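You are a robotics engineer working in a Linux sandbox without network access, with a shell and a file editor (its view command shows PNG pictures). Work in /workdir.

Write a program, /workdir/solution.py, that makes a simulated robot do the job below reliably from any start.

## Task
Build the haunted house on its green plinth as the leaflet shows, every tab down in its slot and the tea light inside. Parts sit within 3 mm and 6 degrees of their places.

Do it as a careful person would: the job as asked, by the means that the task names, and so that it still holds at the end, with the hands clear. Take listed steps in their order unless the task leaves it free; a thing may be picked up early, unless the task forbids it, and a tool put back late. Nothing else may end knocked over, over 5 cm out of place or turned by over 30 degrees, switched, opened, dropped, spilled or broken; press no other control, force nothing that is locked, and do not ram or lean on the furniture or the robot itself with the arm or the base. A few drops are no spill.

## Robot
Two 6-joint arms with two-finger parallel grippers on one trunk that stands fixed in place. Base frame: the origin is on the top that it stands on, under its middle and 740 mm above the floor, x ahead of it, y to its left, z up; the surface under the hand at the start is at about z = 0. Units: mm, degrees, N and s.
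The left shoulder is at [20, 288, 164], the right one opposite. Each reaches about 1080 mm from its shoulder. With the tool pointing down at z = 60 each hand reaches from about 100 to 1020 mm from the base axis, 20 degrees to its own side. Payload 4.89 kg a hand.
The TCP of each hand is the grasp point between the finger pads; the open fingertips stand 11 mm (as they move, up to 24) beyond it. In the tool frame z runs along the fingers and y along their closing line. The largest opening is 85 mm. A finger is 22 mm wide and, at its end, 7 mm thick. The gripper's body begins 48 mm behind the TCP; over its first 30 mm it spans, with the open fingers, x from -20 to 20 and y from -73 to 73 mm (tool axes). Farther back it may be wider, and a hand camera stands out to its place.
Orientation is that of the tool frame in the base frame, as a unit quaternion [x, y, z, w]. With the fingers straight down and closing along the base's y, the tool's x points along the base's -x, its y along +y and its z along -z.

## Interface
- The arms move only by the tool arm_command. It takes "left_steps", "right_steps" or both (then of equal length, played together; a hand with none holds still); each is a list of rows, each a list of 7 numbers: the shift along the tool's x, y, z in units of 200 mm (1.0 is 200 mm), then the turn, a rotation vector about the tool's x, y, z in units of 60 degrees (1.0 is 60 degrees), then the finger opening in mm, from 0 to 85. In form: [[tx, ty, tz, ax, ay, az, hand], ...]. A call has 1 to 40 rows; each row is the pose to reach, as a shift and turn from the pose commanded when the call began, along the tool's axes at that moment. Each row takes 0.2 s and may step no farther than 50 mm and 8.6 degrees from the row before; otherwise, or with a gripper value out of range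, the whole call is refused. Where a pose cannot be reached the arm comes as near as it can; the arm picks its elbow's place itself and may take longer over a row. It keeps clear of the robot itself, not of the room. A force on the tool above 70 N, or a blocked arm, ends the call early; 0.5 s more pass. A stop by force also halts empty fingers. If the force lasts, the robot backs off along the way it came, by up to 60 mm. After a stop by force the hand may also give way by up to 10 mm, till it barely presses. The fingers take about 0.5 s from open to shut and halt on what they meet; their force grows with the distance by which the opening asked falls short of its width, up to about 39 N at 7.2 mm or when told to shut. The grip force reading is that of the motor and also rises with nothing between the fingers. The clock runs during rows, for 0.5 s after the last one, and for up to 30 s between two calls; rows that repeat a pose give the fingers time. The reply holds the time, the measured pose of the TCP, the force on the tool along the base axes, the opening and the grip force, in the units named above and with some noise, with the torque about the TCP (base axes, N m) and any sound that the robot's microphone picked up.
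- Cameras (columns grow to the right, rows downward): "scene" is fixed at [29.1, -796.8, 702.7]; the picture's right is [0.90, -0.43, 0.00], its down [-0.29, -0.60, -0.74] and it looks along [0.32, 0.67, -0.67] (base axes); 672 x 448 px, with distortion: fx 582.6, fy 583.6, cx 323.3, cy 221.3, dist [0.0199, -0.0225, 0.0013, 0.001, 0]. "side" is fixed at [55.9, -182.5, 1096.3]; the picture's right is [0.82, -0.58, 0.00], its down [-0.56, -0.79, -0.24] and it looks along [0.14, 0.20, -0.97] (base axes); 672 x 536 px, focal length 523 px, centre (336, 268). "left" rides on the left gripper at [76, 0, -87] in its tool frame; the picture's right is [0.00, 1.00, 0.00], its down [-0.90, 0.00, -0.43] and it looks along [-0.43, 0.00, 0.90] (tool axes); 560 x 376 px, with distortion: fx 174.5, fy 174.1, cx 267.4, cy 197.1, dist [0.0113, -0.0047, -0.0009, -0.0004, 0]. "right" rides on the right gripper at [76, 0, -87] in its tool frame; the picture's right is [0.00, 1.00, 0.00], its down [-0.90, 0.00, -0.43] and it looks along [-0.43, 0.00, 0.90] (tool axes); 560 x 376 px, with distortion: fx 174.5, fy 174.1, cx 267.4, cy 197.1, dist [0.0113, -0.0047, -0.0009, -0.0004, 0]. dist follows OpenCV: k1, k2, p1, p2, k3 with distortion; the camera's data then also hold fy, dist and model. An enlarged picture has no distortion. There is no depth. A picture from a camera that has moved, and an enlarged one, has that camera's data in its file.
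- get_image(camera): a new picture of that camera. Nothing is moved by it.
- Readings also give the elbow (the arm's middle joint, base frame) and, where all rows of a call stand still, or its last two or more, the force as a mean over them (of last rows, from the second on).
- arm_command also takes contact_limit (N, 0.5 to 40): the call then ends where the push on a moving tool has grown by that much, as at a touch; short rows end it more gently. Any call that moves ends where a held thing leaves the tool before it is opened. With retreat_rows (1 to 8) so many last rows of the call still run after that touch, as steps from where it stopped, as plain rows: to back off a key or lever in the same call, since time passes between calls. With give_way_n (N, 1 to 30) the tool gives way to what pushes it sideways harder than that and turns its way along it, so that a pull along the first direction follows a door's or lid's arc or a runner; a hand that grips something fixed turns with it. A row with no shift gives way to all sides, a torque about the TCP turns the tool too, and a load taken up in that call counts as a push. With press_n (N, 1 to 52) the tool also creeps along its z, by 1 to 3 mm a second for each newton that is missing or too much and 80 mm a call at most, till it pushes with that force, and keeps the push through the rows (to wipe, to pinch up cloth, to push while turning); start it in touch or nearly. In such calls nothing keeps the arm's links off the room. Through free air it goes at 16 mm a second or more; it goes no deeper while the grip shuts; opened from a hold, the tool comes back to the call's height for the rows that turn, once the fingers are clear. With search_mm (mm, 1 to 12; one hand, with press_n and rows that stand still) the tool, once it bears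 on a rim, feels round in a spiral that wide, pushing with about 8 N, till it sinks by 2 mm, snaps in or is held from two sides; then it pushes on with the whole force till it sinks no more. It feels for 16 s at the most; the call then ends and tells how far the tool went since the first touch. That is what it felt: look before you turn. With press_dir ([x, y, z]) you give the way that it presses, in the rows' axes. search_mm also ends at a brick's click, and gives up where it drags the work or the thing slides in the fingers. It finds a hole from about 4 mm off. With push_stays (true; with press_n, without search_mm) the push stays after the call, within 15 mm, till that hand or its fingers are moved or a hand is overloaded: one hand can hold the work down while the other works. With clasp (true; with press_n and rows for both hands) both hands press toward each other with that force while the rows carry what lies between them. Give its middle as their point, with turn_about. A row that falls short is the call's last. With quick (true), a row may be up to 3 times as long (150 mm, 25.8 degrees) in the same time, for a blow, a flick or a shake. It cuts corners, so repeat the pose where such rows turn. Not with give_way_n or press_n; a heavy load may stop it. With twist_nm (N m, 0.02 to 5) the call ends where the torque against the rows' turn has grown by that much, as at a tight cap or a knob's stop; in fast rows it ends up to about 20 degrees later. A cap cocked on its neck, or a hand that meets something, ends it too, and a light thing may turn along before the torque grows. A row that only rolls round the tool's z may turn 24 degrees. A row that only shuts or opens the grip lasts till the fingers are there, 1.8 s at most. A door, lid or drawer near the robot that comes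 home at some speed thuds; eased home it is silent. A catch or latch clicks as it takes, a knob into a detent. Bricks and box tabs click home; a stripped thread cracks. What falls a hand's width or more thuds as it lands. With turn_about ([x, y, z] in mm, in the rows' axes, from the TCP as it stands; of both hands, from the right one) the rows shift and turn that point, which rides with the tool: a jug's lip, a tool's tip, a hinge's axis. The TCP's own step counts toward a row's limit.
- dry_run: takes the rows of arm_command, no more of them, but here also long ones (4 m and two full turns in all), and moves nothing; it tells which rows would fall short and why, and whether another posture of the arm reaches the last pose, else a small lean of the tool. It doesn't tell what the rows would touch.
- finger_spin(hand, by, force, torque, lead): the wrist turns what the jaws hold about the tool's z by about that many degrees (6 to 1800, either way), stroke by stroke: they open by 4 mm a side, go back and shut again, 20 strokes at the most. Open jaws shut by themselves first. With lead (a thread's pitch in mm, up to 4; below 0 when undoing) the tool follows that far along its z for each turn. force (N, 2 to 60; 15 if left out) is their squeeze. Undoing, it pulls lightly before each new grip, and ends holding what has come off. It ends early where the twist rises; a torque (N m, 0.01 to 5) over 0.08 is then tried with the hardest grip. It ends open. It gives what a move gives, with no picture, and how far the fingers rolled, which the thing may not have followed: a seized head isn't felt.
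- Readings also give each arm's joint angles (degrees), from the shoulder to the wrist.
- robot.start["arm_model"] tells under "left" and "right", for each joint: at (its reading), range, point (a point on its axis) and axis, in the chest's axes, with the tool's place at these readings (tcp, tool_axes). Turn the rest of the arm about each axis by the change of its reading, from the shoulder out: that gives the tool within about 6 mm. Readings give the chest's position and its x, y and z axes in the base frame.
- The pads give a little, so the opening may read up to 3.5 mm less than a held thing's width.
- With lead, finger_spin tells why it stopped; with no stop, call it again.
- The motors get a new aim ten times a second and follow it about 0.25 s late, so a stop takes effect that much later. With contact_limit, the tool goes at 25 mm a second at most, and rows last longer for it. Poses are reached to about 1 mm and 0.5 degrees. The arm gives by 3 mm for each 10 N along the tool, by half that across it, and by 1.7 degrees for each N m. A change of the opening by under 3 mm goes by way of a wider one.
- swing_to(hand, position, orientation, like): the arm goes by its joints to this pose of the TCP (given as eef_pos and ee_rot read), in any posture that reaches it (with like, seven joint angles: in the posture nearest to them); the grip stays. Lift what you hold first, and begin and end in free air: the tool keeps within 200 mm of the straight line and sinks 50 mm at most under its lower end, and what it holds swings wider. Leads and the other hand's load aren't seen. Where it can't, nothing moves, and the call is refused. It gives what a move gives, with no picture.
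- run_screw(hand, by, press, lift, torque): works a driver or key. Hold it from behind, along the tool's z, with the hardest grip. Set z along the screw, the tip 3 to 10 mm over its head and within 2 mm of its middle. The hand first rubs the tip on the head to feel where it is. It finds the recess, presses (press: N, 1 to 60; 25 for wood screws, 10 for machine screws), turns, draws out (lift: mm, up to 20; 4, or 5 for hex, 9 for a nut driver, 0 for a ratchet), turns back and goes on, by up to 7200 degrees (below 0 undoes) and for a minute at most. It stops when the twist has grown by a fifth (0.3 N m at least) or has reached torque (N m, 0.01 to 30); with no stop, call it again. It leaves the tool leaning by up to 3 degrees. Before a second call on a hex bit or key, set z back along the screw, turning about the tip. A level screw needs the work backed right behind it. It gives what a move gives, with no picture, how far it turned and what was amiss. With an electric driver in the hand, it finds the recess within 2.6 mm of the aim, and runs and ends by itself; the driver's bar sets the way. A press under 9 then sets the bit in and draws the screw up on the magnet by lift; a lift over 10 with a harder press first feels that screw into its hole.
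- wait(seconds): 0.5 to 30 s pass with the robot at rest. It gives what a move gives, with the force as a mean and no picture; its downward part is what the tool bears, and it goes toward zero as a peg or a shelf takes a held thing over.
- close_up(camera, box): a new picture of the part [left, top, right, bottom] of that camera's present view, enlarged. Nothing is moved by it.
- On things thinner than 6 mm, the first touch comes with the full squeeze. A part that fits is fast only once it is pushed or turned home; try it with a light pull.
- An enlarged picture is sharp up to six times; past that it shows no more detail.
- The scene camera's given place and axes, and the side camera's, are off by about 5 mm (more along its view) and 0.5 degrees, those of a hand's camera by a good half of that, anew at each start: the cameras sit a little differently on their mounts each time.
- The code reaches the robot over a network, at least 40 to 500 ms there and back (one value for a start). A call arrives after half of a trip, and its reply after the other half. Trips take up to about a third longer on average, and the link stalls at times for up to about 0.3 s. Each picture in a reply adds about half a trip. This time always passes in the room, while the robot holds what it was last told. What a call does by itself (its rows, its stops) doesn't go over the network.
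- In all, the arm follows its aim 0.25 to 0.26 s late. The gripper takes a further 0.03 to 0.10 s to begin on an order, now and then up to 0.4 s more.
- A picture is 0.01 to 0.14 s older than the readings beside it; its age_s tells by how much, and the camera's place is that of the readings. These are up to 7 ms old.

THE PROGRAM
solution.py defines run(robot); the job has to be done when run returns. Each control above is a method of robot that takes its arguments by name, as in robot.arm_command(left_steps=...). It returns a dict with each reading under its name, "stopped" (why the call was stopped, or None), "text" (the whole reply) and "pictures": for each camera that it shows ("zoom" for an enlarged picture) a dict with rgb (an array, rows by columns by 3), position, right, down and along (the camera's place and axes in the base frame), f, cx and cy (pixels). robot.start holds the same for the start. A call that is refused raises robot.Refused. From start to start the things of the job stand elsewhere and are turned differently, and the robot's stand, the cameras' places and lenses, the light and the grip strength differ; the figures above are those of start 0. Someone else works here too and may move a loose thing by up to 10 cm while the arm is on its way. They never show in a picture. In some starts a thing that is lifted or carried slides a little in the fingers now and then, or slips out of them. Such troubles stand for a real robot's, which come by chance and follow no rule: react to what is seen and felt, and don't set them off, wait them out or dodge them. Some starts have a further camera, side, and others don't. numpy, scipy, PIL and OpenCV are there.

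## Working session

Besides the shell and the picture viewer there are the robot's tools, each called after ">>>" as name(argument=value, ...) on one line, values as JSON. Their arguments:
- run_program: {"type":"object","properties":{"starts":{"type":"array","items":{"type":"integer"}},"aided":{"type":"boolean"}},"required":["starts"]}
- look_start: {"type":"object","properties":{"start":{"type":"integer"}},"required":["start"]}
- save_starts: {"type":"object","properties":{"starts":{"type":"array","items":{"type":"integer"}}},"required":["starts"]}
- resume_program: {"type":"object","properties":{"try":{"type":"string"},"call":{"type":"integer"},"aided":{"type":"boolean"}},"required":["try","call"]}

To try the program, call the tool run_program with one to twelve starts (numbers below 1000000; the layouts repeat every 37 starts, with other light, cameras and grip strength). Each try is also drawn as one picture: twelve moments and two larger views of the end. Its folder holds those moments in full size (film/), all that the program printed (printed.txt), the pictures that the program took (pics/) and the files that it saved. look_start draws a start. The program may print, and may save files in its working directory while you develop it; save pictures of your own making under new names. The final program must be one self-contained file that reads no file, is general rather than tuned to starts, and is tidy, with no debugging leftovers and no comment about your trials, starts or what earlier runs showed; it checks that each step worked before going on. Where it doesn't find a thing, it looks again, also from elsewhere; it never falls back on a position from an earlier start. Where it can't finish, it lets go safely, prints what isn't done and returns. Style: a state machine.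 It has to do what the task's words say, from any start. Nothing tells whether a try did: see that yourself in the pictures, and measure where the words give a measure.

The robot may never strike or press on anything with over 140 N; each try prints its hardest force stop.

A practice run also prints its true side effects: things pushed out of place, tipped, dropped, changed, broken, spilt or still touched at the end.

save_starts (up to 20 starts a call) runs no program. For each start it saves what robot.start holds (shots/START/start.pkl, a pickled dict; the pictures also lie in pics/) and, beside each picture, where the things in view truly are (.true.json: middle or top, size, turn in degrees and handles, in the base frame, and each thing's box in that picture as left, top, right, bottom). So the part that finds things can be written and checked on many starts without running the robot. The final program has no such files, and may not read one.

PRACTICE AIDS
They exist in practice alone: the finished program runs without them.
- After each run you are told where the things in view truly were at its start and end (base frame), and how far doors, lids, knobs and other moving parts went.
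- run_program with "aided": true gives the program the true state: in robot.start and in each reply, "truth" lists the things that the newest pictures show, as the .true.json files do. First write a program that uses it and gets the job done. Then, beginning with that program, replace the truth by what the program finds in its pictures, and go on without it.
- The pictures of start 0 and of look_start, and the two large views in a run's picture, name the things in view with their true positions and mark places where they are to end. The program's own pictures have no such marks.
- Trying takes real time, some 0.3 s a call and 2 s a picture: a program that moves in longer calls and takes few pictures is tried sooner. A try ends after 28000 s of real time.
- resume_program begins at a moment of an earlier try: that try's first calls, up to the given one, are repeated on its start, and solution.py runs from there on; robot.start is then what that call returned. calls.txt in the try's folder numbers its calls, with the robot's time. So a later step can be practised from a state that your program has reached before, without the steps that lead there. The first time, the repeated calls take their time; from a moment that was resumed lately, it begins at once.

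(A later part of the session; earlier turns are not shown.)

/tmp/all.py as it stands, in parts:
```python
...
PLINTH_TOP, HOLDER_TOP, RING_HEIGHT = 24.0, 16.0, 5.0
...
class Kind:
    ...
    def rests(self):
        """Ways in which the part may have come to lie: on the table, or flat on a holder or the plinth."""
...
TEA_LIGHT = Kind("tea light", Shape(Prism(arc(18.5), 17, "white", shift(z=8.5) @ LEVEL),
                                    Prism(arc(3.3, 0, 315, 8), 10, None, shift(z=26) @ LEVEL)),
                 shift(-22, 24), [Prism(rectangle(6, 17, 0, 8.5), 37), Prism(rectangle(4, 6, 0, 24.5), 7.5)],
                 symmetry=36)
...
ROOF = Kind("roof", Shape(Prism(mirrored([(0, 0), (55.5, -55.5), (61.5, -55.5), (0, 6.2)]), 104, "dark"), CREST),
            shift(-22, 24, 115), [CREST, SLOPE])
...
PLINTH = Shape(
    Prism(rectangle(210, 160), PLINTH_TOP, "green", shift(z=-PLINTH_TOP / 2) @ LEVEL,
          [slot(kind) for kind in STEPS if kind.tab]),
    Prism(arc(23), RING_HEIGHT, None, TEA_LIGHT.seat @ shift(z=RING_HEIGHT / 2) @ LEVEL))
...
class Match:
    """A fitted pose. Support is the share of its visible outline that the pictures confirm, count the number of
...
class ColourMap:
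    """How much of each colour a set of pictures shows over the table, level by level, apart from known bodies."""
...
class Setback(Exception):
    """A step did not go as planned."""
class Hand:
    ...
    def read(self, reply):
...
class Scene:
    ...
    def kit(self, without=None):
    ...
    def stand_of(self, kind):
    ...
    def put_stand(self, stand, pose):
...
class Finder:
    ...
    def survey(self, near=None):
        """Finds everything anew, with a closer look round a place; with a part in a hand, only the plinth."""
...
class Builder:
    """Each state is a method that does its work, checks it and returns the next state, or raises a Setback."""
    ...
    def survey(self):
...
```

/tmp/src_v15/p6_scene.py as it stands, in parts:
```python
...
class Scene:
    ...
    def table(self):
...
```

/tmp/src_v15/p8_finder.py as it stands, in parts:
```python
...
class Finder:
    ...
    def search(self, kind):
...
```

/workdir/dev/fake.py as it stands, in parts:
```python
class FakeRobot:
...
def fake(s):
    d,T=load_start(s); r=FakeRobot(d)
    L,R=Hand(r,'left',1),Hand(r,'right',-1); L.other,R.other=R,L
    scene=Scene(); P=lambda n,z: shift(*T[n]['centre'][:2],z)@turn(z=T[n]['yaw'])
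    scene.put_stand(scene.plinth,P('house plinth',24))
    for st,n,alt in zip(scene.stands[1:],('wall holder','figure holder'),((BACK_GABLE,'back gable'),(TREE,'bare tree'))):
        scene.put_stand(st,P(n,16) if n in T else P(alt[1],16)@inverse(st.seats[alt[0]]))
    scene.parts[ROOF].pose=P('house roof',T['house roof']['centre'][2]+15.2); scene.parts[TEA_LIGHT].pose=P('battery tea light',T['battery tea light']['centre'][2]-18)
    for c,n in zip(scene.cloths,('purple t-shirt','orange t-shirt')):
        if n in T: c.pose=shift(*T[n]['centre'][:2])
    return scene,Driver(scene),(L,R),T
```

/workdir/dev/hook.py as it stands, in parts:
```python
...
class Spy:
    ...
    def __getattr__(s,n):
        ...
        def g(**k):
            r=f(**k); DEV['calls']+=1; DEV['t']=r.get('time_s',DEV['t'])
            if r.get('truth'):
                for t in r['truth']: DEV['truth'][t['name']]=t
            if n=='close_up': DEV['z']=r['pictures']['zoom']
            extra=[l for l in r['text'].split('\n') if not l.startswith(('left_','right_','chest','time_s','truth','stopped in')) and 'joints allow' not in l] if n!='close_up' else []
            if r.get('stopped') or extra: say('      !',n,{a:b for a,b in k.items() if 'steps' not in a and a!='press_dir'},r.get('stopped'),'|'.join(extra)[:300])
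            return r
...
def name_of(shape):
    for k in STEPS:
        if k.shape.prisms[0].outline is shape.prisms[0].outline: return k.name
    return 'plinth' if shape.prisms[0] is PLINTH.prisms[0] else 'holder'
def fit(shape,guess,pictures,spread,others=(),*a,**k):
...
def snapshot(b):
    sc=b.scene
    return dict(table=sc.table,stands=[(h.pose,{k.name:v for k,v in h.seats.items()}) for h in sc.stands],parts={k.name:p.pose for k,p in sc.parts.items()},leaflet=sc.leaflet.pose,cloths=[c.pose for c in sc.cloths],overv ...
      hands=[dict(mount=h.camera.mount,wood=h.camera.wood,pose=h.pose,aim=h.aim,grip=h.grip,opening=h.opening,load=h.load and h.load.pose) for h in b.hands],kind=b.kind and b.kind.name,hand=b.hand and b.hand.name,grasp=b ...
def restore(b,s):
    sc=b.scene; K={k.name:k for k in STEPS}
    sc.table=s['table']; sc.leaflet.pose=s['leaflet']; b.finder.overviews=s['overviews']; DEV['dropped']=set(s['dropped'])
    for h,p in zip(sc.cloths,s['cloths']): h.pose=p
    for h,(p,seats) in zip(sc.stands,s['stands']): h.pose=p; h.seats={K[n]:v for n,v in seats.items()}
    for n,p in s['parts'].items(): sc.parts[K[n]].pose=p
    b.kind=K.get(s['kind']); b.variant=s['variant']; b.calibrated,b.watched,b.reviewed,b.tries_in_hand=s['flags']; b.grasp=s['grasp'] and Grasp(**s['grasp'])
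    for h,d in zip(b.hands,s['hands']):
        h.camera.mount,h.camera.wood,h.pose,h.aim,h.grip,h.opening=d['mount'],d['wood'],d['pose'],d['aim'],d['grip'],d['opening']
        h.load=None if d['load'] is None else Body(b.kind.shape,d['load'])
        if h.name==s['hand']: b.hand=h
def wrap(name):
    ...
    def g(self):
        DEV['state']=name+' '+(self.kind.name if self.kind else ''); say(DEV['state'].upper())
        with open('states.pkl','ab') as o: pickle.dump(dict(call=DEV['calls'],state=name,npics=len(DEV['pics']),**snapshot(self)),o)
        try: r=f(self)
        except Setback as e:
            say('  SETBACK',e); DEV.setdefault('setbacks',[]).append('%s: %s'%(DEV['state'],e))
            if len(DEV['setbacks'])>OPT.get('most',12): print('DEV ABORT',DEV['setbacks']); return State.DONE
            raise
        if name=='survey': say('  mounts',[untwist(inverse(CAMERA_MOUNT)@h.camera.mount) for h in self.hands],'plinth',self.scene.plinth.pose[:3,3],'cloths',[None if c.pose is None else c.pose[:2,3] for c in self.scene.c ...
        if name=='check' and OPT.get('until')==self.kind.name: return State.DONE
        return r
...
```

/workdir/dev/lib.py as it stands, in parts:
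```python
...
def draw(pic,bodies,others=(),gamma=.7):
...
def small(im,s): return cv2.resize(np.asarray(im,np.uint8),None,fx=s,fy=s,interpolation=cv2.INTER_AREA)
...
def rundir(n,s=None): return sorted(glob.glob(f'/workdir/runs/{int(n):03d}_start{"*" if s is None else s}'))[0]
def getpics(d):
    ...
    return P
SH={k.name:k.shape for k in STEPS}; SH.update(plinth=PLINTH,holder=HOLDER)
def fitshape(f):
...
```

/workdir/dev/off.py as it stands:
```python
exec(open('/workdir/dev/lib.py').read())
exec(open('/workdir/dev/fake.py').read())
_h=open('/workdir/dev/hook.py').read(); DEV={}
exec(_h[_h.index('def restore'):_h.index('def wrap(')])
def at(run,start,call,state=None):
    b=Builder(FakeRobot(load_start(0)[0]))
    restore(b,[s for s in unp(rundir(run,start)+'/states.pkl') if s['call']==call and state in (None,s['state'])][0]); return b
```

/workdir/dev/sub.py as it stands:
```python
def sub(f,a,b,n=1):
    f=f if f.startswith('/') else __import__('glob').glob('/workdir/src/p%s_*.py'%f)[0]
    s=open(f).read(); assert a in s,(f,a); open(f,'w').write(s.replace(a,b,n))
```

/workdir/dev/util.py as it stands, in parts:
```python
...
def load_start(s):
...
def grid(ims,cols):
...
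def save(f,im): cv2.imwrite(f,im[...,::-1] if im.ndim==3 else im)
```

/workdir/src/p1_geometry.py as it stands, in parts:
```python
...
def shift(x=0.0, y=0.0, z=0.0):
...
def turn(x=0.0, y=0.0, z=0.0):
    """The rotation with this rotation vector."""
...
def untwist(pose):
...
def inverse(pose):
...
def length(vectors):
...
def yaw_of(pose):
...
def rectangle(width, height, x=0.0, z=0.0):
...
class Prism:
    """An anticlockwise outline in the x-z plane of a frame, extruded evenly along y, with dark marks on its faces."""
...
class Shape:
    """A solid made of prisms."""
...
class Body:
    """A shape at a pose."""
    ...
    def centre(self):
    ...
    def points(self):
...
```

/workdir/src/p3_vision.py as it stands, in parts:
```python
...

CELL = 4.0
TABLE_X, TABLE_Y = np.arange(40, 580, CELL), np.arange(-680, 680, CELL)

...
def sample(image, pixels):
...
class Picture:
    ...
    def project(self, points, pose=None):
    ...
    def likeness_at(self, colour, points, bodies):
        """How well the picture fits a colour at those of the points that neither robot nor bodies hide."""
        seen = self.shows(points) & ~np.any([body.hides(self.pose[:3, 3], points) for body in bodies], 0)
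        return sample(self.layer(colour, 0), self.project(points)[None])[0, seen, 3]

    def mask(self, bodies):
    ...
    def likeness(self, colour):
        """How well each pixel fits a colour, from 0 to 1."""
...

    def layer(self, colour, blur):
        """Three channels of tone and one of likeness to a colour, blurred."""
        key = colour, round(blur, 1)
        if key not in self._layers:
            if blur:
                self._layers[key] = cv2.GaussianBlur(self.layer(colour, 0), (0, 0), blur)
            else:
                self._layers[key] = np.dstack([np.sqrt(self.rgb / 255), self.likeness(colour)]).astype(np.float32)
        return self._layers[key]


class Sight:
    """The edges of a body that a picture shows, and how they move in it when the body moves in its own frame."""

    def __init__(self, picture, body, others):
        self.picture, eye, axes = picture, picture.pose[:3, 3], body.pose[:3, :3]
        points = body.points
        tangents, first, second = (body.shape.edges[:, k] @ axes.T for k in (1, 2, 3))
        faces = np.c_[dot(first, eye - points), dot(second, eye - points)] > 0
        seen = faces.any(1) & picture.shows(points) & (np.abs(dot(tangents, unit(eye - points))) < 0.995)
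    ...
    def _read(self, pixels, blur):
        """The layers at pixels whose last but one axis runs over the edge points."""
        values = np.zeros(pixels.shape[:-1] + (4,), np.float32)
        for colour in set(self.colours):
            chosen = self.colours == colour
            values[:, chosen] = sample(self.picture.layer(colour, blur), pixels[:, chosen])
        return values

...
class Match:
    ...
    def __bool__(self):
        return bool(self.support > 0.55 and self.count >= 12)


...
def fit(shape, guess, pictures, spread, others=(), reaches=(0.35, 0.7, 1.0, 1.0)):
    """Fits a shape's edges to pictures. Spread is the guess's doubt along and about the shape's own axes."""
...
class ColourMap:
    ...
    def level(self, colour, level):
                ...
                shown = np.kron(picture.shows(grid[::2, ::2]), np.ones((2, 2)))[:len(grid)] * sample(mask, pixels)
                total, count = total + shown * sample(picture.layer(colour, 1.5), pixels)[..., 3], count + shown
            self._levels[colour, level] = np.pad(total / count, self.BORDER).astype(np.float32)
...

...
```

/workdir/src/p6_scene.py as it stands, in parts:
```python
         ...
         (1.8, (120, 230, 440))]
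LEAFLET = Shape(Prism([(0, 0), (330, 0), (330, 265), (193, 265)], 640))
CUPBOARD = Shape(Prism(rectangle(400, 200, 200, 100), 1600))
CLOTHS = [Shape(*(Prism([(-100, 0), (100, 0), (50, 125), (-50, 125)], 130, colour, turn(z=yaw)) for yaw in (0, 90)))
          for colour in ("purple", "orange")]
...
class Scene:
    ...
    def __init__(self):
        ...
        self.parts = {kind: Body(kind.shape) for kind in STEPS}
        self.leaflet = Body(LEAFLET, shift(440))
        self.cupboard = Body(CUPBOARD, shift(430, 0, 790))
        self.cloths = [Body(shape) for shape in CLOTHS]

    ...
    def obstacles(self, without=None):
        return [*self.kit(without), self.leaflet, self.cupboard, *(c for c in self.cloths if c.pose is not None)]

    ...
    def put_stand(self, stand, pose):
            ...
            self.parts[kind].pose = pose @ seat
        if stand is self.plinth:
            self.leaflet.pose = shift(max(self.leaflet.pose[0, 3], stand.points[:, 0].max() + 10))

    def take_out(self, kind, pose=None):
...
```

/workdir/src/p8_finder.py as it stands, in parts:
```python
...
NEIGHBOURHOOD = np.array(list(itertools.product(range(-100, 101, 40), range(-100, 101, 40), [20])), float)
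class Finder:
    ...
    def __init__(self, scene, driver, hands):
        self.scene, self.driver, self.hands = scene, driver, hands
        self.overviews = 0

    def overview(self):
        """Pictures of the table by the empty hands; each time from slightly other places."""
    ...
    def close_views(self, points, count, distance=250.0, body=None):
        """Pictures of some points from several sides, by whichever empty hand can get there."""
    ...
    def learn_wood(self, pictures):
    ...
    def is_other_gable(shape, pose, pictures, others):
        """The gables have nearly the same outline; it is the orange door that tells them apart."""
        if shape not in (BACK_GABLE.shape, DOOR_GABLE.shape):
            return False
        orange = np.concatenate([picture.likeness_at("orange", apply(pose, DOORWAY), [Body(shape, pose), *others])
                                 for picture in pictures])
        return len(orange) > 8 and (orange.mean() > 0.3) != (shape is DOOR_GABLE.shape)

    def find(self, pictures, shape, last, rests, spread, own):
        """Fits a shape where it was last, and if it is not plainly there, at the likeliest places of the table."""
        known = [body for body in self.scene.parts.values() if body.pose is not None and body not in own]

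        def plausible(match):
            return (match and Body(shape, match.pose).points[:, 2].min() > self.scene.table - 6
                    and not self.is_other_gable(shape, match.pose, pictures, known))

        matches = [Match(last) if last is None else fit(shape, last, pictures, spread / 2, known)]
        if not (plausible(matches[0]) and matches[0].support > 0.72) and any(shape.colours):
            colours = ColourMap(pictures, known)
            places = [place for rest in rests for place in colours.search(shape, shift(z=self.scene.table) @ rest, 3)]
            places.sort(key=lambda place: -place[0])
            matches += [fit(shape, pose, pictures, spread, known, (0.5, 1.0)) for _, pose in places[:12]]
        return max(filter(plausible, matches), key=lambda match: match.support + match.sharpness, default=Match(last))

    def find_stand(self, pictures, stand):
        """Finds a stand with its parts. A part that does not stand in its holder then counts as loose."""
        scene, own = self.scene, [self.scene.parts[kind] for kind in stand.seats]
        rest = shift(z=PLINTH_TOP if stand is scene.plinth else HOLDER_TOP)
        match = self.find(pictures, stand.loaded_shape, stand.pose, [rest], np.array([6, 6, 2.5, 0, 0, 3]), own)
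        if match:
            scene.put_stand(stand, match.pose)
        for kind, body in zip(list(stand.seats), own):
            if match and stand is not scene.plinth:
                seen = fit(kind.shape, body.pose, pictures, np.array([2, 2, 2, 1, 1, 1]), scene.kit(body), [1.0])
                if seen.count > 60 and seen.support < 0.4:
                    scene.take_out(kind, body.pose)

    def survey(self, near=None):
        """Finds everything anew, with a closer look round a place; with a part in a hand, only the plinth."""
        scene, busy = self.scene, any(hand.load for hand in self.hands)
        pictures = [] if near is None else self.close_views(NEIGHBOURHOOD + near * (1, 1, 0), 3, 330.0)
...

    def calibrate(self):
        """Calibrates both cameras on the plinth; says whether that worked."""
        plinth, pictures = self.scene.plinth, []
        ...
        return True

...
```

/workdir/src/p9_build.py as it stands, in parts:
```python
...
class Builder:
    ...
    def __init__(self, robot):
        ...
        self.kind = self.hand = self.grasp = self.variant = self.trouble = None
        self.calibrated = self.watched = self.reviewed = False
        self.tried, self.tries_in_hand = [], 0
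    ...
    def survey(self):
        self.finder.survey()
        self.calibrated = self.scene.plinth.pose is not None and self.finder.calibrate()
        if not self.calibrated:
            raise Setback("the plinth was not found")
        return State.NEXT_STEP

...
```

```bash
cd /workdir; ls -la runs/020_start34; cat runs/020_start34/printed.txt | tail; cat runs/020_start34/log.txt | cut -c1-200; tail -3 runs/020_start34/calls.txt; free -m; echo; grep -v "fit plinth" runs/020_start16/log.txt | cut -c1-220 | head -50
```

```text
total 3348
drwxr-xr-x  4 agent agent    4096 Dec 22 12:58 .
drwxr-xr-x 36 agent agent    4096 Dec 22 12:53 ..
-rw-r--r--  1 agent agent     321 Jan  1  1970 calls.txt
drwxr-xr-x  2 agent agent    4096 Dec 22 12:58 film
-rw-r--r--  1 agent agent 1411453 Jan  1  1970 film.png
-rw-r--r--  1 agent agent  131943 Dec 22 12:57 fits.pkl
-rw-r--r--  1 agent agent     517 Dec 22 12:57 log.txt
drwxr-xr-x  2 agent agent    4096 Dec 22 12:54 pics
-rw-r--r--  1 agent agent 1746522 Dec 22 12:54 pics.pkl
-rw-r--r--  1 agent agent       0 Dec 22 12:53 printed.txt
-rw-r--r--  1 agent agent   98178 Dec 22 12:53 solution.py
-rw-r--r--  1 agent agent    2622 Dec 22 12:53 states.pkl
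    0 c0 SURVEY 
   37 c16     find plinth 0-5 sup 0.76/0.47 n1619 at [344.3  20.8  14.6] yaw 176.9 tilt 0.0  13.6s
   37 c16     find holder 0-5 sup 0.66/0.38 n2116 at [263.8 298.3  65.6] yaw -89.5 tilt 0.0  17.2s
   37 c16     find holder 0-5 sup 0.85/0.48 n3056 at [ 272.7 -279.5   53.9] yaw -89.9 tilt 0.0  28.1s
   37 c16     find tea light 0-5 sup 0.60/0.37 n452 at [178.9 390.8  12. ] yaw -64.2 tilt 2.4  16.3s
   37 c16     find roof 0-5 sup 0.72/0.52 n993 at [ 171.6 -198.3   50.6] yaw -77.0 tilt 8.0  36.4s
14 32.7 s close_up
15 36.9 s arm_command
16 37.2 s close_up
               total        used        free      shared  buff/cache   available
Mem:            3984         340        3655          13         206        3644
Swap:              0           0           0

    0 c0 SURVEY 
   38 c16     find plinth 0-5 sup 0.00/0.00 n0  12.6s
   38 c16     find holder 0-5 sup 0.00/0.00 n0  19.2s
   38 c16     find holder 0-5 sup 0.75/0.48 n3013 at [ 270.3 -282.9   51.3] yaw -90.0 tilt 0.0  29.0s
   38 c16     find tea light 0-5 sup 0.61/0.35 n493 at [158.1 367.9  18. ] yaw -80.1 tilt 4.0  15.5s
   38 c16     find roof 0-5 sup 0.69/0.44 n905 at [198.6  82.6  43.3] yaw -169.5 tilt 0.7  29.4s
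   38 c16   SETBACK the plinth was not found
   38 c16 RECOVER 
   38 c16 SURVEY 
  104 c31     find plinth 6-11 sup 0.81/0.52 n1237 at [396.2   9.4  13.7] yaw -1.8 tilt 0.0  6.0s
  104 c31     find holder 6-11 sup 0.71/0.45 n1736 at [267.1 296.9  63.7] yaw -89.6 tilt 0.0  10.1s
  104 c31     find holder 6-11 sup 0.72/0.49 n2369 at [ 270.4 -281.9   54.8] yaw -90.1 tilt 0.0 moved 3.6 4.6s
  104 c31     find tea light 6-11 sup 0.58/0.38 n372 at [158.5 366.5  13.5] yaw -76.4 tilt 0.3 moved 5.0 8.6s
  104 c31     find roof 6-11 sup 0.69/0.43 n912 at [199.2  85.   39.5] yaw -169.5 tilt 1.3 moved 4.3 21.6s
  197 c59   mounts [array([ 0.24,  1.93, -3.13, -0.3 ,  0.24,  0.16]), array([-1.8 ,  0.62,  2.61,  0.01, -0.08, -0.15])] plinth [397.68   4.95  23.88] cloths [array([ 472., -412.]), array([468., 412.])]
  197 c59 NEXT_STEP 
  197 c59 LOCATE TEA LIGHT
  218 c64     fit tea light [22, 23] sup 0.78/0.62 n248 at [160.8 364.3  -0.3] yaw -77.2 tilt 0.6 d [ 2.7  1.7  1.7  0.4  0.7 -0.8]
  218 c64 PICK TEA LIGHT
  218 c64   picking right direct cost 7.7 w7 o25 d8 tcp [12.7  0.  44.9] along [-0.26  0.   -0.97] at [172. 358.  45.] lean 15 22.8s
  252 c67       ! dry_run {} None every row is in reach
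  252 c68     fit tea light [24] sup 0.85/0.64 n124 at [160.7 364.3  -0.4] yaw -27.3 tilt 0.6 d [-0.1  0.  -0.1 -0.1 -0.  -0.1]
  260 c73      shut right 8.2 F [-0.8  0.   0.1] [ 0.2 -0.7  0. ]
  263 c74 CARRY TEA LIGHT
  282 c81     fit tea light [25, 26] sup 0.76/0.52 n166 at [368.2  23.2 107.7] yaw -141.6 tilt 163.8 d [ 0.8  0.3 -0.8  1.2 -1.  -0.3]
  282 c81 LOWER TEA LIGHT
  289 c85     fit tea light [27, 28] sup 0.78/0.53 n168 at [370.   24.5  74.6] yaw -142.2 tilt 164.2 d [ 0.4 -0.   0.4  0.5 -1.5  0. ]
  289 c85 SEAT TEA LIGHT
  294 c86      {} off [ 0.5  -0.23  7.97  0.4  -0.05  0.07] F [ 0.6 -0.3 -0.8] open 8.2
  297 c87      {'press_n': 4} off [ 0.25 -0.27  0.08  0.3  -0.02  0.08] F [-1.4  0.5  3.1] open 8.2
  297 c87 RELEASE TEA LIGHT
  300 c89 CHECK TEA LIGHT
  300 c91     fit tea light [29, 30] sup 0.82/0.56 n167 at [376.3  29.3  24.7] yaw -142.4 tilt 1.1 d [-0.1  0.1  0.5  1.  -0.1 -0.5]
```

View /workdir/runs/020_start16/film.png

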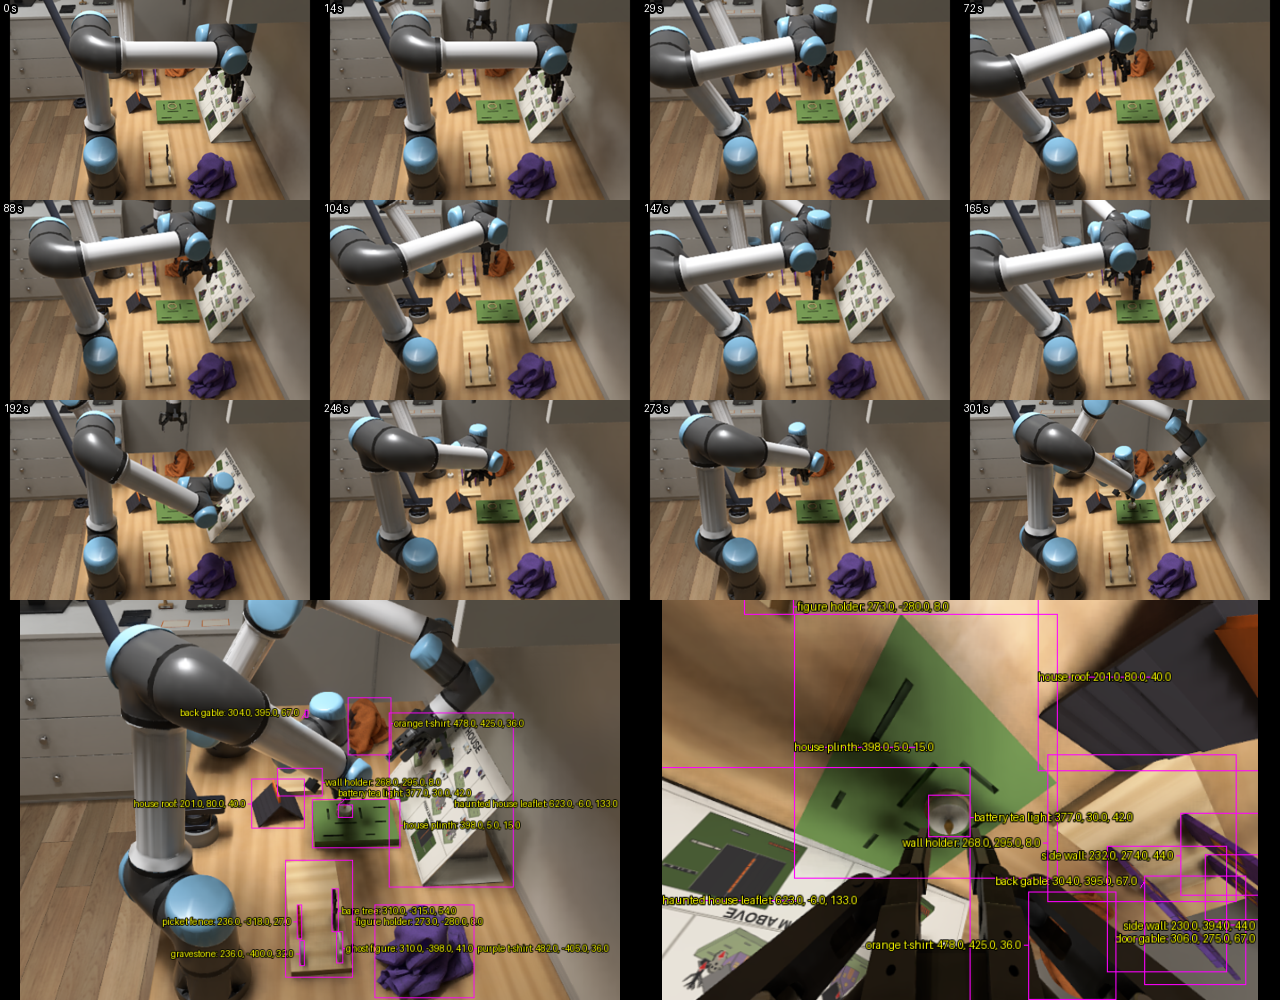

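```bash
cd /workdir; export OMP_NUM_THREADS=1; cat > /tmp/w1.py <<'E'
exec(open('/workdir/dev/off.py').read())
import resource
for s in range(37):
    d,T=load_start(s); L=T.get('haunted house leaflet')
    if L:
        p=T['house plinth']; pl=Body(PLINTH,shift(*p['centre'][:2],24)@turn(z=p['yaw']))
        print(s,L['centre'][:2],L['size'],L['yaw'],round(pl.points[:,0].max()),end=' | ')
print()
P=getpics(rundir(20,34))[:6]; b=Builder(FakeRobot(load_start(0)[0]))
for p in P: p.camera=b.hands[p.hand=='right'].camera
b.finder.overview=lambda:P; t=time.time(); b.finder.survey(); print(time.time()-t,resource.getrusage(0).ru_maxrss/1e3,'MB')
E
python3 /tmp/w1.py; python3 dev/show.py 20 16 0.5 3 p0 p1 p2 p3 p4 p5
```

```text
0 [625.0, -40.0] [420.0, 193.0, 265.0] -90.0 513 | 1 [601.0, -35.0] [420.0, 193.0, 265.0] -96.0 433 | 2 [588.0, -1.0] [420.0, 193.0, 265.0] -96.0 317 | 3 [599.0, -10.0] [420.0, 193.0, 265.0] -83.0 412 | 4 [619.0, -49.0] [420.0, 193.0, 265.0] -92.0 371 | 5 [597.0, -7.0] [420.0, 193.0, 265.0] -90.0 474 | 6 [626.0, -17.0] [420.0, 193.0, 265.0] -89.0 485 | 7 [607.0, 30.0] [420.0, 193.0, 265.0] -92.0 403 | 8 [615.0, 65.0] [420.0, 193.0, 265.0] -90.0 338 | 9 [588.0, 82.0] [420.0, 193.0, 265.0] -88.0 302 | 10 [625.0, 10.0] [420.0, 193.0, 265.0] -90.0 507 | 11 [620.0, -91.0] [420.0, 193.0, 265.0] -92.0 489 | 12 [611.0, -34.0] [420.0, 193.0, 265.0] -85.0 389 | 13 [618.0, 42.0] [420.0, 193.0, 265.0] -91.0 349 | 14 [619.0, 51.0] [420.0, 193.0, 265.0] -90.0 480 | 15 [599.0, -8.0] [420.0, 193.0, 265.0] -94.0 353 | 16 [620.0, -7.0] [420.0, 193.0, 265.0] -90.0 506 | 17 [612.0, -47.0] [420.0, 193.0, 265.0] -90.0 421 | 18 [605.0, 9.0] [420.0, 193.0, 265.0] -85.0 470 | 19 [540.0, 45.0] [420.0, 193.0, 265.0] -81.0 298 | 20 [627.0, 64.0] [420.0, 193.0, 265.0] -90.0 515 | 21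 [592.0, -4.0] [420.0, 193.0, 265.0] -83.0 413 | 22 [595.0, -11.0] [420.0, 193.0, 265.0] -95.0 335 | 23 [611.0, -19.0] [420.0, 193.0, 265.0] -91.0 383 | 24 [604.0, -35.0] [420.0, 193.0, 265.0] -85.0 468 | 25 [610.0, 38.0] [420.0, 193.0, 265.0] -90.0 489 | 26 [617.0, -8.0] [420.0, 193.0, 265.0] -91.0 363 | 27 [605.0, -4.0] [420.0, 193.0, 265.0] -89.0 480 | 30 [624.0, 71.0] [420.0, 193.0, 265.0] -90.0 330 | 31 [588.0, 30.0] [420.0, 193.0, 265.0] -91.0 301 | 32 [606.0, -33.0] [420.0, 193.0, 265.0] -85.0 323 | 33 [600.0, 46.0] [420.0, 193.0, 265.0] -85.0 464 | 34 [605.0, 38.0] [420.0, 193.0, 265.0] -85.0 453 | 35 [597.0, 93.0] [420.0, 193.0, 265.0] -94.0 472 | 36 [597.0, 29.0] [420.0, 193.0, 265.0] -95.0 398 | 
81.96750926971436 1124.212 MB
```

View /tmp/a.png

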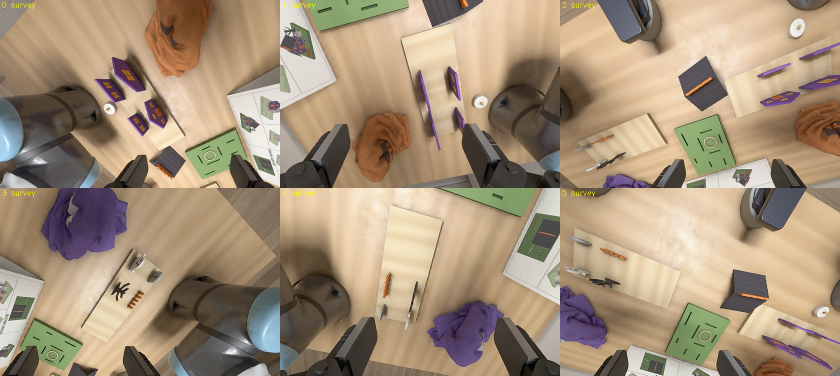

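```bash
cd /workdir; export OMP_NUM_THREADS=1; cat > /tmp/e.py <<'E'
import sys; sys.path.insert(0,'/workdir/dev')
from sub import sub
sub('3','''        return sample(self.layer(colour, 0), self.project(points)[None])[0, seen, 3]
''','''        return self.read(colour, 0, self.project(points)[None])[0, seen, 3]
''')
s=open('/workdir/src/p3_vision.py').read()
a=s.index('    def layer(self'); b=s.index('class Sight')
s=s[:a]+'''    def _layer(self, colour, blur):
        """Three channels of tone and one of likeness to a colour, as bytes; the more blurred, the smaller."""
        if (colour, blur) not in self._layers:
            if blur:
                shrink = max(int(blur / 1.4), 1)
                layer = cv2.resize(self._layer(colour, 0), self.size // shrink, interpolation=cv2.INTER_AREA)
                layer = cv2.GaussianBlur(layer, (0, 0), blur / shrink)
            else:
                layer = np.rint(255 * np.dstack([np.sqrt(self.rgb / 255), self.likeness(colour)])).astype(np.uint8)
            self._layers[colour, blur] = layer
        return self._layers[colour, blur]

    def read(self, colour, blur, pixels):
        """Tone and likeness to a colour at a grid of pixels, from 0 to 1."""
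        layer = self._layer(colour, blur)
        return sample(layer, (pixels + 0.5) * (layer.shape[1::-1] / self.size) - 0.5) * np.float32(1 / 255)


'''+s[b:]
open('/workdir/src/p3_vision.py','w').write(s)
sub('3','''sample(self.picture.layer(colour, blur), pixels[:, chosen])''','''self.picture.read(colour, blur, pixels[:, chosen])''')
sub('3','''sample(picture.layer(colour, 1.5), pixels)[..., 3]''','''picture.read(colour, 1.5, pixels)[..., 3]''')
E
python3 /tmp/e.py; sed -i '/^for s in range(37)/,/^print()/d' /tmp/w1.py; python3 /tmp/w1.py
cat > /tmp/w2.py <<'E'
exec(open('/workdir/dev/off.py').read())
SHEET=Shape(Prism(rectangle(420,297,0,148.5),2,"white"))
ims=[]
for run,s in ((20,24),(20,10),(19,13)):
    P=getpics(rundir(run,s)); cams={p.hand:p.camera for p in P}
    for p in P: p.camera=cams[p.hand]
    L=load_start(s)[1]['haunted house leaflet']; T=shift(*L['centre'][:2])@turn(z=L['yaw'])
    g=T@shift(y=-96)@turn(x=-28)
    m=fit(SHEET,g,P[:16],np.array([5,6,4,5,1,1.]))
    print(s,m.support,m.count,untwist(inverse(T)@m.pose))
    ims+=[small(draw(p,[Body(SHEET,m.pose)]),.5) for p in (P[0],P[5])]
save('/tmp/a.png',grid(ims,3))
E
python3 /tmp/w2.py
```

```text
93.59328079223633 415.972 MB
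24 0.9543442934283628 1257 [  1.19 -95.25   5.58 -30.    -0.14   0.31]
10 0.9844501380633041 1118 [ -0.02 -95.5    5.21 -29.6    0.     0.05]
13 0.9950774069531035 702 [ -0.91 -95.36   4.94 -29.36   0.02  -0.34]
```

View /tmp/a.png

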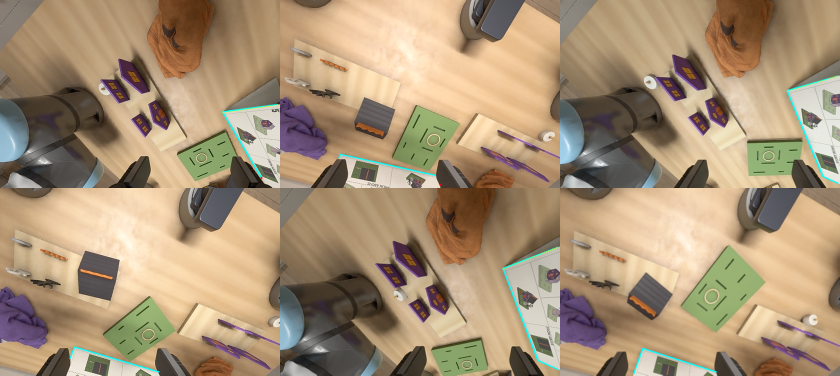

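```bash
cd /workdir; export OMP_NUM_THREADS=1; cat > /tmp/e.py <<'E'
import sys; sys.path.insert(0,'/workdir/dev')
from sub import sub
sub('6','''LEAFLET = Shape(Prism([(0, 0), (330, 0), (330, 265), (193, 265)], 640))
CUPBOARD = Shape(Prism(rectangle(400, 200, 200, 100), 1600))
''','''# Both from the middle of the leaflet's foot: the leaning sheet, and the wall behind it with its cupboard.
LEAFLET = Shape(Prism(rectangle(420, 297, 0, 148.5), 2, "white", shift(z=5) @ turn(y=30) @ turn(z=90)))
WALL = Shape(Prism([(195, 0), (300, 0), (300, 990), (-90, 990), (-90, 790), (195, 790)], 1600))
''')
sub('6','''        self.leaflet = Body(LEAFLET, shift(440))
        self.cupboard = Body(CUPBOARD, shift(430, 0, 790))
''','''        self.leaflet, self.wall = Body(LEAFLET), Body(WALL)
''')
sub('6','''        return [*self.kit(without), self.leaflet, self.cupboard, *(c for c in self.cloths if c.pose is not None)]''','''        return self.kit(without) + [body for body in (self.leaflet, self.wall, *self.cloths) if body.pose is not None]''')
sub('6','''        if stand is self.plinth:
            self.leaflet.pose = shift(max(self.leaflet.pose[0, 3], stand.points[:, 0].max() + 10))
''','')
s=open('/workdir/src/p8_finder.py').read()
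a=s.index('    def find(self'); b=s.index('    def find_stand(')
s=s[:a]+'''    def find(self, pictures, shape, last, rests, spread, own):
        """Fits a shape where it was last, and if it is not plainly there, at the likeliest places of the table."""
        known = [body for body in self.scene.parts.values() if body.pose is not None and body not in own]
        leniency = 0.0 if self.calibrated else 0.2

        def merit(match):
            plausible = (match.support > LEAST_SUPPORT - leniency and match.count >= LEAST_COUNT
                         and Body(shape, match.pose).points[:, 2].min() > self.scene.table - 6 - 20 * leniency
                         and not self.is_other_gable(shape, match.pose, pictures, known))
            return match.support + match.sharpness if plausible else -1.0

        best = Match(last)
        if last is not None:
            best = max(best, fit(shape, last, pictures, spread / 2, known), key=merit)
        if best.support < 0.72 - leniency:
            colours = ColourMap(pictures, known)
            places = [place for rest in rests for place in colours.search(shape, shift(z=self.scene.table) @ rest, 3)]
            for rank, (_, pose) in enumerate(sorted(places, key=lambda place: -place[0])[:12]):
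                if rank < 3 or best.support < 0.85 - leniency:
                    best = max(best, fit(shape, pose, pictures, spread, known, (0.5, 1.0)), key=merit)
        return best

    def find_leaflet(self, pictures):
        """Finds the leaflet at the far side of the table, and the wall by it."""
        scene = self.scene
        guesses = [shift(x, y) for x in (450, 510) for y in (-80, 0, 80)]
        matches = [fit(LEAFLET, guess, pictures, np.array([25, 30, 1, 0, 0, 5]), scene.kit(), (0.5, 1.0))
                   for guess in (guesses if scene.leaflet.pose is None else [scene.leaflet.pose])]
        if best := max(matches, key=lambda match: match.support):
            scene.leaflet.pose, scene.wall.pose = best.pose, shift(best.pose[0, 3])

'''+s[b:]
a=s.index('    def survey(self'); b=s.index('    def calibrate(')
s=s[:a]+'''    def find_all(self, pictures):
        """Brings the scene up to date; with a part in a hand, only the plinth."""
        scene = self.scene
        if any(hand.load for hand in self.hands):
            return self.find_stand(pictures, scene.plinth)
        for stand in scene.stands:
            self.find_stand(pictures, stand)
        for kind, body in sorted(scene.parts.items(), key=lambda item: item[1].pose is None):
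            if scene.stand_of(kind) is None:
                spread = np.array([6, 6, 6, 10, 10, 10])
                body.pose = self.find(pictures, kind.shape, body.pose, kind.rests(), spread, [body]).pose
        self.find_leaflet(pictures)
        for cloth in scene.cloths:
            score, pose = ColourMap(pictures, scene.kit()).search(cloth.shape, np.eye(4), 1)[0]
            cloth.pose = pose if score > 0.15 else cloth.pose

    def survey(self, near=None):
        """Looks the whole table over, and more closely round a place; the first time, it calibrates the cameras."""
        pictures = [] if near is None else self.close_views(NEIGHBOURHOOD + near * (1, 1, 0), 3, 330.0)
        pictures += self.overview()
        if not self.calibrated:
            self.learn_wood(pictures)
            self.find_all(pictures)
            if self.scene.plinth.pose is None or self.scene.leaflet.pose is None:
                raise Setback("the plinth or the leaflet was not found")
            self.calibrate()
        self.find_all(pictures)

'''+s[b:]
open('/workdir/src/p8_finder.py','w').write(s)
sub('8','''        self.overviews = 0
''','''        self.overviews, self.calibrated = 0, False
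''')
sub('8','''        """Calibrates both cameras on the plinth; says whether that worked."""''','''        """Calibrates both cameras on the plinth."""''')
sub('8','''            return False
        self.scene.table = plinth.pose[2, 3] - PLINTH_TOP
        return True
''','''            raise Setback("the cameras did not get a good look at the plinth")
        self.scene.table, self.calibrated = plinth.pose[2, 3] - PLINTH_TOP, True
''')
sub('3','''self.support > 0.55 and self.count >= 12''','''self.support > LEAST_SUPPORT and self.count >= LEAST_COUNT''')
sub('3','''CELL = 4.0
''','''LEAST_SUPPORT, LEAST_COUNT = 0.55, 12
CELL = 4.0
''')
sub('8','''        if match:
            scene.put_stand(stand, match.pose)
        for kind, body in zip(list(stand.seats), own):
            if match and stand is not scene.plinth:
''','''        if match.support:
            scene.put_stand(stand, match.pose)
        for kind, body in zip(list(stand.seats), own):
            if match and self.calibrated and stand is not scene.plinth:
''')
sub('9','''        self.calibrated = self.scene.plinth.pose is not None and self.finder.calibrate()
        if not self.calibrated:
            raise Setback("the plinth was not found")
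''','')
sub('9','''        self.calibrated = self.watched = self.reviewed = False''','''        self.watched = self.reviewed = False''')
sub('9','''        if not self.calibrated:''','''        if not self.finder.calibrated:''')
sub('/workdir/dev/hook.py','flags=(b.calibrated,','flags=(b.finder.calibrated,')
sub('/workdir/dev/hook.py','b.calibrated,b.watched,b.reviewed,b.tries_in_hand=','b.finder.calibrated,b.watched,b.reviewed,b.tries_in_hand=')
sub('/workdir/dev/hook.py',"sc.leaflet.pose=s['leaflet'];","sc.leaflet.pose=s['leaflet']; sc.wall.pose=None if s['leaflet'] is None else shift(s['leaflet'][0,3]);")
sub('/workdir/dev/hook.py',"    return 'plinth' if shape","    return 'leaflet' if shape is LEAFLET else 'plinth' if shape")
sub('/workdir/dev/hook.py',"'cloths',[None","'leaflet',untwist(self.scene.leaflet.pose).round(),'cloths',[None")
sub('/workdir/dev/hook.py',"if r.get('stopped') or extra:","if r.get('stopped') or extra and 'every row is in reach' not in extra:")
sub('/workdir/dev/lib.py',"plinth=PLINTH,","plinth=PLINTH,leaflet=LEAFLET,")
sub('/workdir/dev/fake.py',"    for c,n in zip(scene.cloths","    Lf=T.get('haunted house leaflet',dict(centre=[600,0],yaw=-90)); scene.leaflet.pose=shift(*Lf['centre'][:2])@turn(z=Lf['yaw']+90)@shift(-95.5); scene.wall.pose=shift(scene.leaflet.pose[0,3])\n    for c,n in zip(scene.cloths")
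E
python3 /tmp/e.py; cat > /tmp/w1.py <<'E'
exec(open('/workdir/dev/off.py').read())
for a in sys.argv[1:]:
    run,s=map(int,a.split(':'))
    P=getpics(rundir(run,s))[:6]; b=Builder(FakeRobot(load_start(0)[0])); T=load_start(s%37)[1]
    for p in P: p.camera=b.hands[p.hand=='right'].camera
    t=time.time(); b.finder.learn_wood(P); b.finder.find_all(P); sc=b.scene; out=[]
    for n,body in (('house plinth',sc.plinth),('wall holder',sc.stands[1]),('figure holder',sc.stands[2]),('house roof',sc.parts[ROOF]),('battery tea light',sc.parts[TEA_LIGHT])):
        out.append(n[-6:]+(' NONE' if body.pose is None else ' %.0f/%.0f'%(length(body.centre[:2]-T[n]['centre'][:2]),(yaw_of(body.pose)-T[n]['yaw']+180)%360-180) if n in T else ' ?'))
    L=T.get('haunted house leaflet')
    print(a,out,None if sc.leaflet.pose is None else untwist(inverse(shift(*L['centre'][:2])@turn(z=L['yaw']+90)@shift(-95.5))@sc.leaflet.pose).round(),round(time.time()-t),flush=True)
E
ls runs/*/pics.pkl | tr '\n' ' '; (python3 /tmp/w1.py 20:16 20:34 20:24 17:1 15:0 > /tmp/o1 2>&1 &); python3 /tmp/w1.py 20:10 19:13 19:6 15:2 15:4; sleep 20; cat /tmp/o1
```

```text
runs/014_start0/pics.pkl runs/015_start0/pics.pkl runs/015_start1/pics.pkl runs/015_start2/pics.pkl runs/015_start4/pics.pkl runs/017_start1/pics.pkl runs/017_start6/pics.pkl runs/019_start13/pics.pkl runs/019_start24/pics.pkl runs/019_start34/pics.pkl runs/019_start6/pics.pkl runs/020_start10/pics.pkl runs/020_start16/pics.pkl runs/020_start24/pics.pkl runs/020_start34/pics.pkl 20:10 ['plinth 2/-0', 'holder 1/0', 'holder 3/0', 'e roof 2/-0', ' light 1/-60'] [-0. -0.  1.  0. -0.  0.] 77
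19:13 ['plinth 4/-0', 'holder 2/0', 'holder 1/-0', 'e roof 2/-180', ' light 1/-82'] [-1.  2. -3.  0. -0. -1.] 75
19:6 ['plinth 2/0', 'holder 1/-0', 'holder 2/-0', 'e roof 2/-180', ' light 1/44'] [ 1.  2.  1. -0. -0. -0.] 74
15:2 ['plinth 4/-0', 'holder ?', 'holder 5/-1', 'e roof 7/-180', ' light 6/14'] [-3. -4.  2.  0. -0.  0.] 93
15:4 ['plinth 1/0', 'holder 2/-0', 'holder ?', 'e roof 0/0', ' light 1/-165'] [ 1. -2.  2.  0. -0.  0.] 66
20:16 ['plinth 4/0', 'holder ?', 'holder 4/-0', 'e roof 2/-0', ' light 5/135'] [-1. -2.  0.  0. -0. -0.] 77
20:34 ['plinth 2/-0', 'holder 0/0', 'holder 1/0', 'e roof 1/-0', ' light 8/46'] [-0.  1.  1.  0. -0.  0.] 80
20:24 ['plinth 3/-0', 'holder 1/1', 'holder 5/-0', 'e roof 5/180', ' light 3/-86'] [-1.  0.  0.  0. -0.  1.] 71
17:1 ['plinth 2/0', 'holder 0/0', 'holder 0/-1', 'e roof 2/1', ' light 1/134'] [-2. -1.  2.  0. -0. -0.] 79
15:0 ['plinth 2/0', 'holder 2/1', 'holder 1/0', 'e roof 3/0', ' light 4/-180'] [-2. -2.  1.  0. -0.  0.] 68
```

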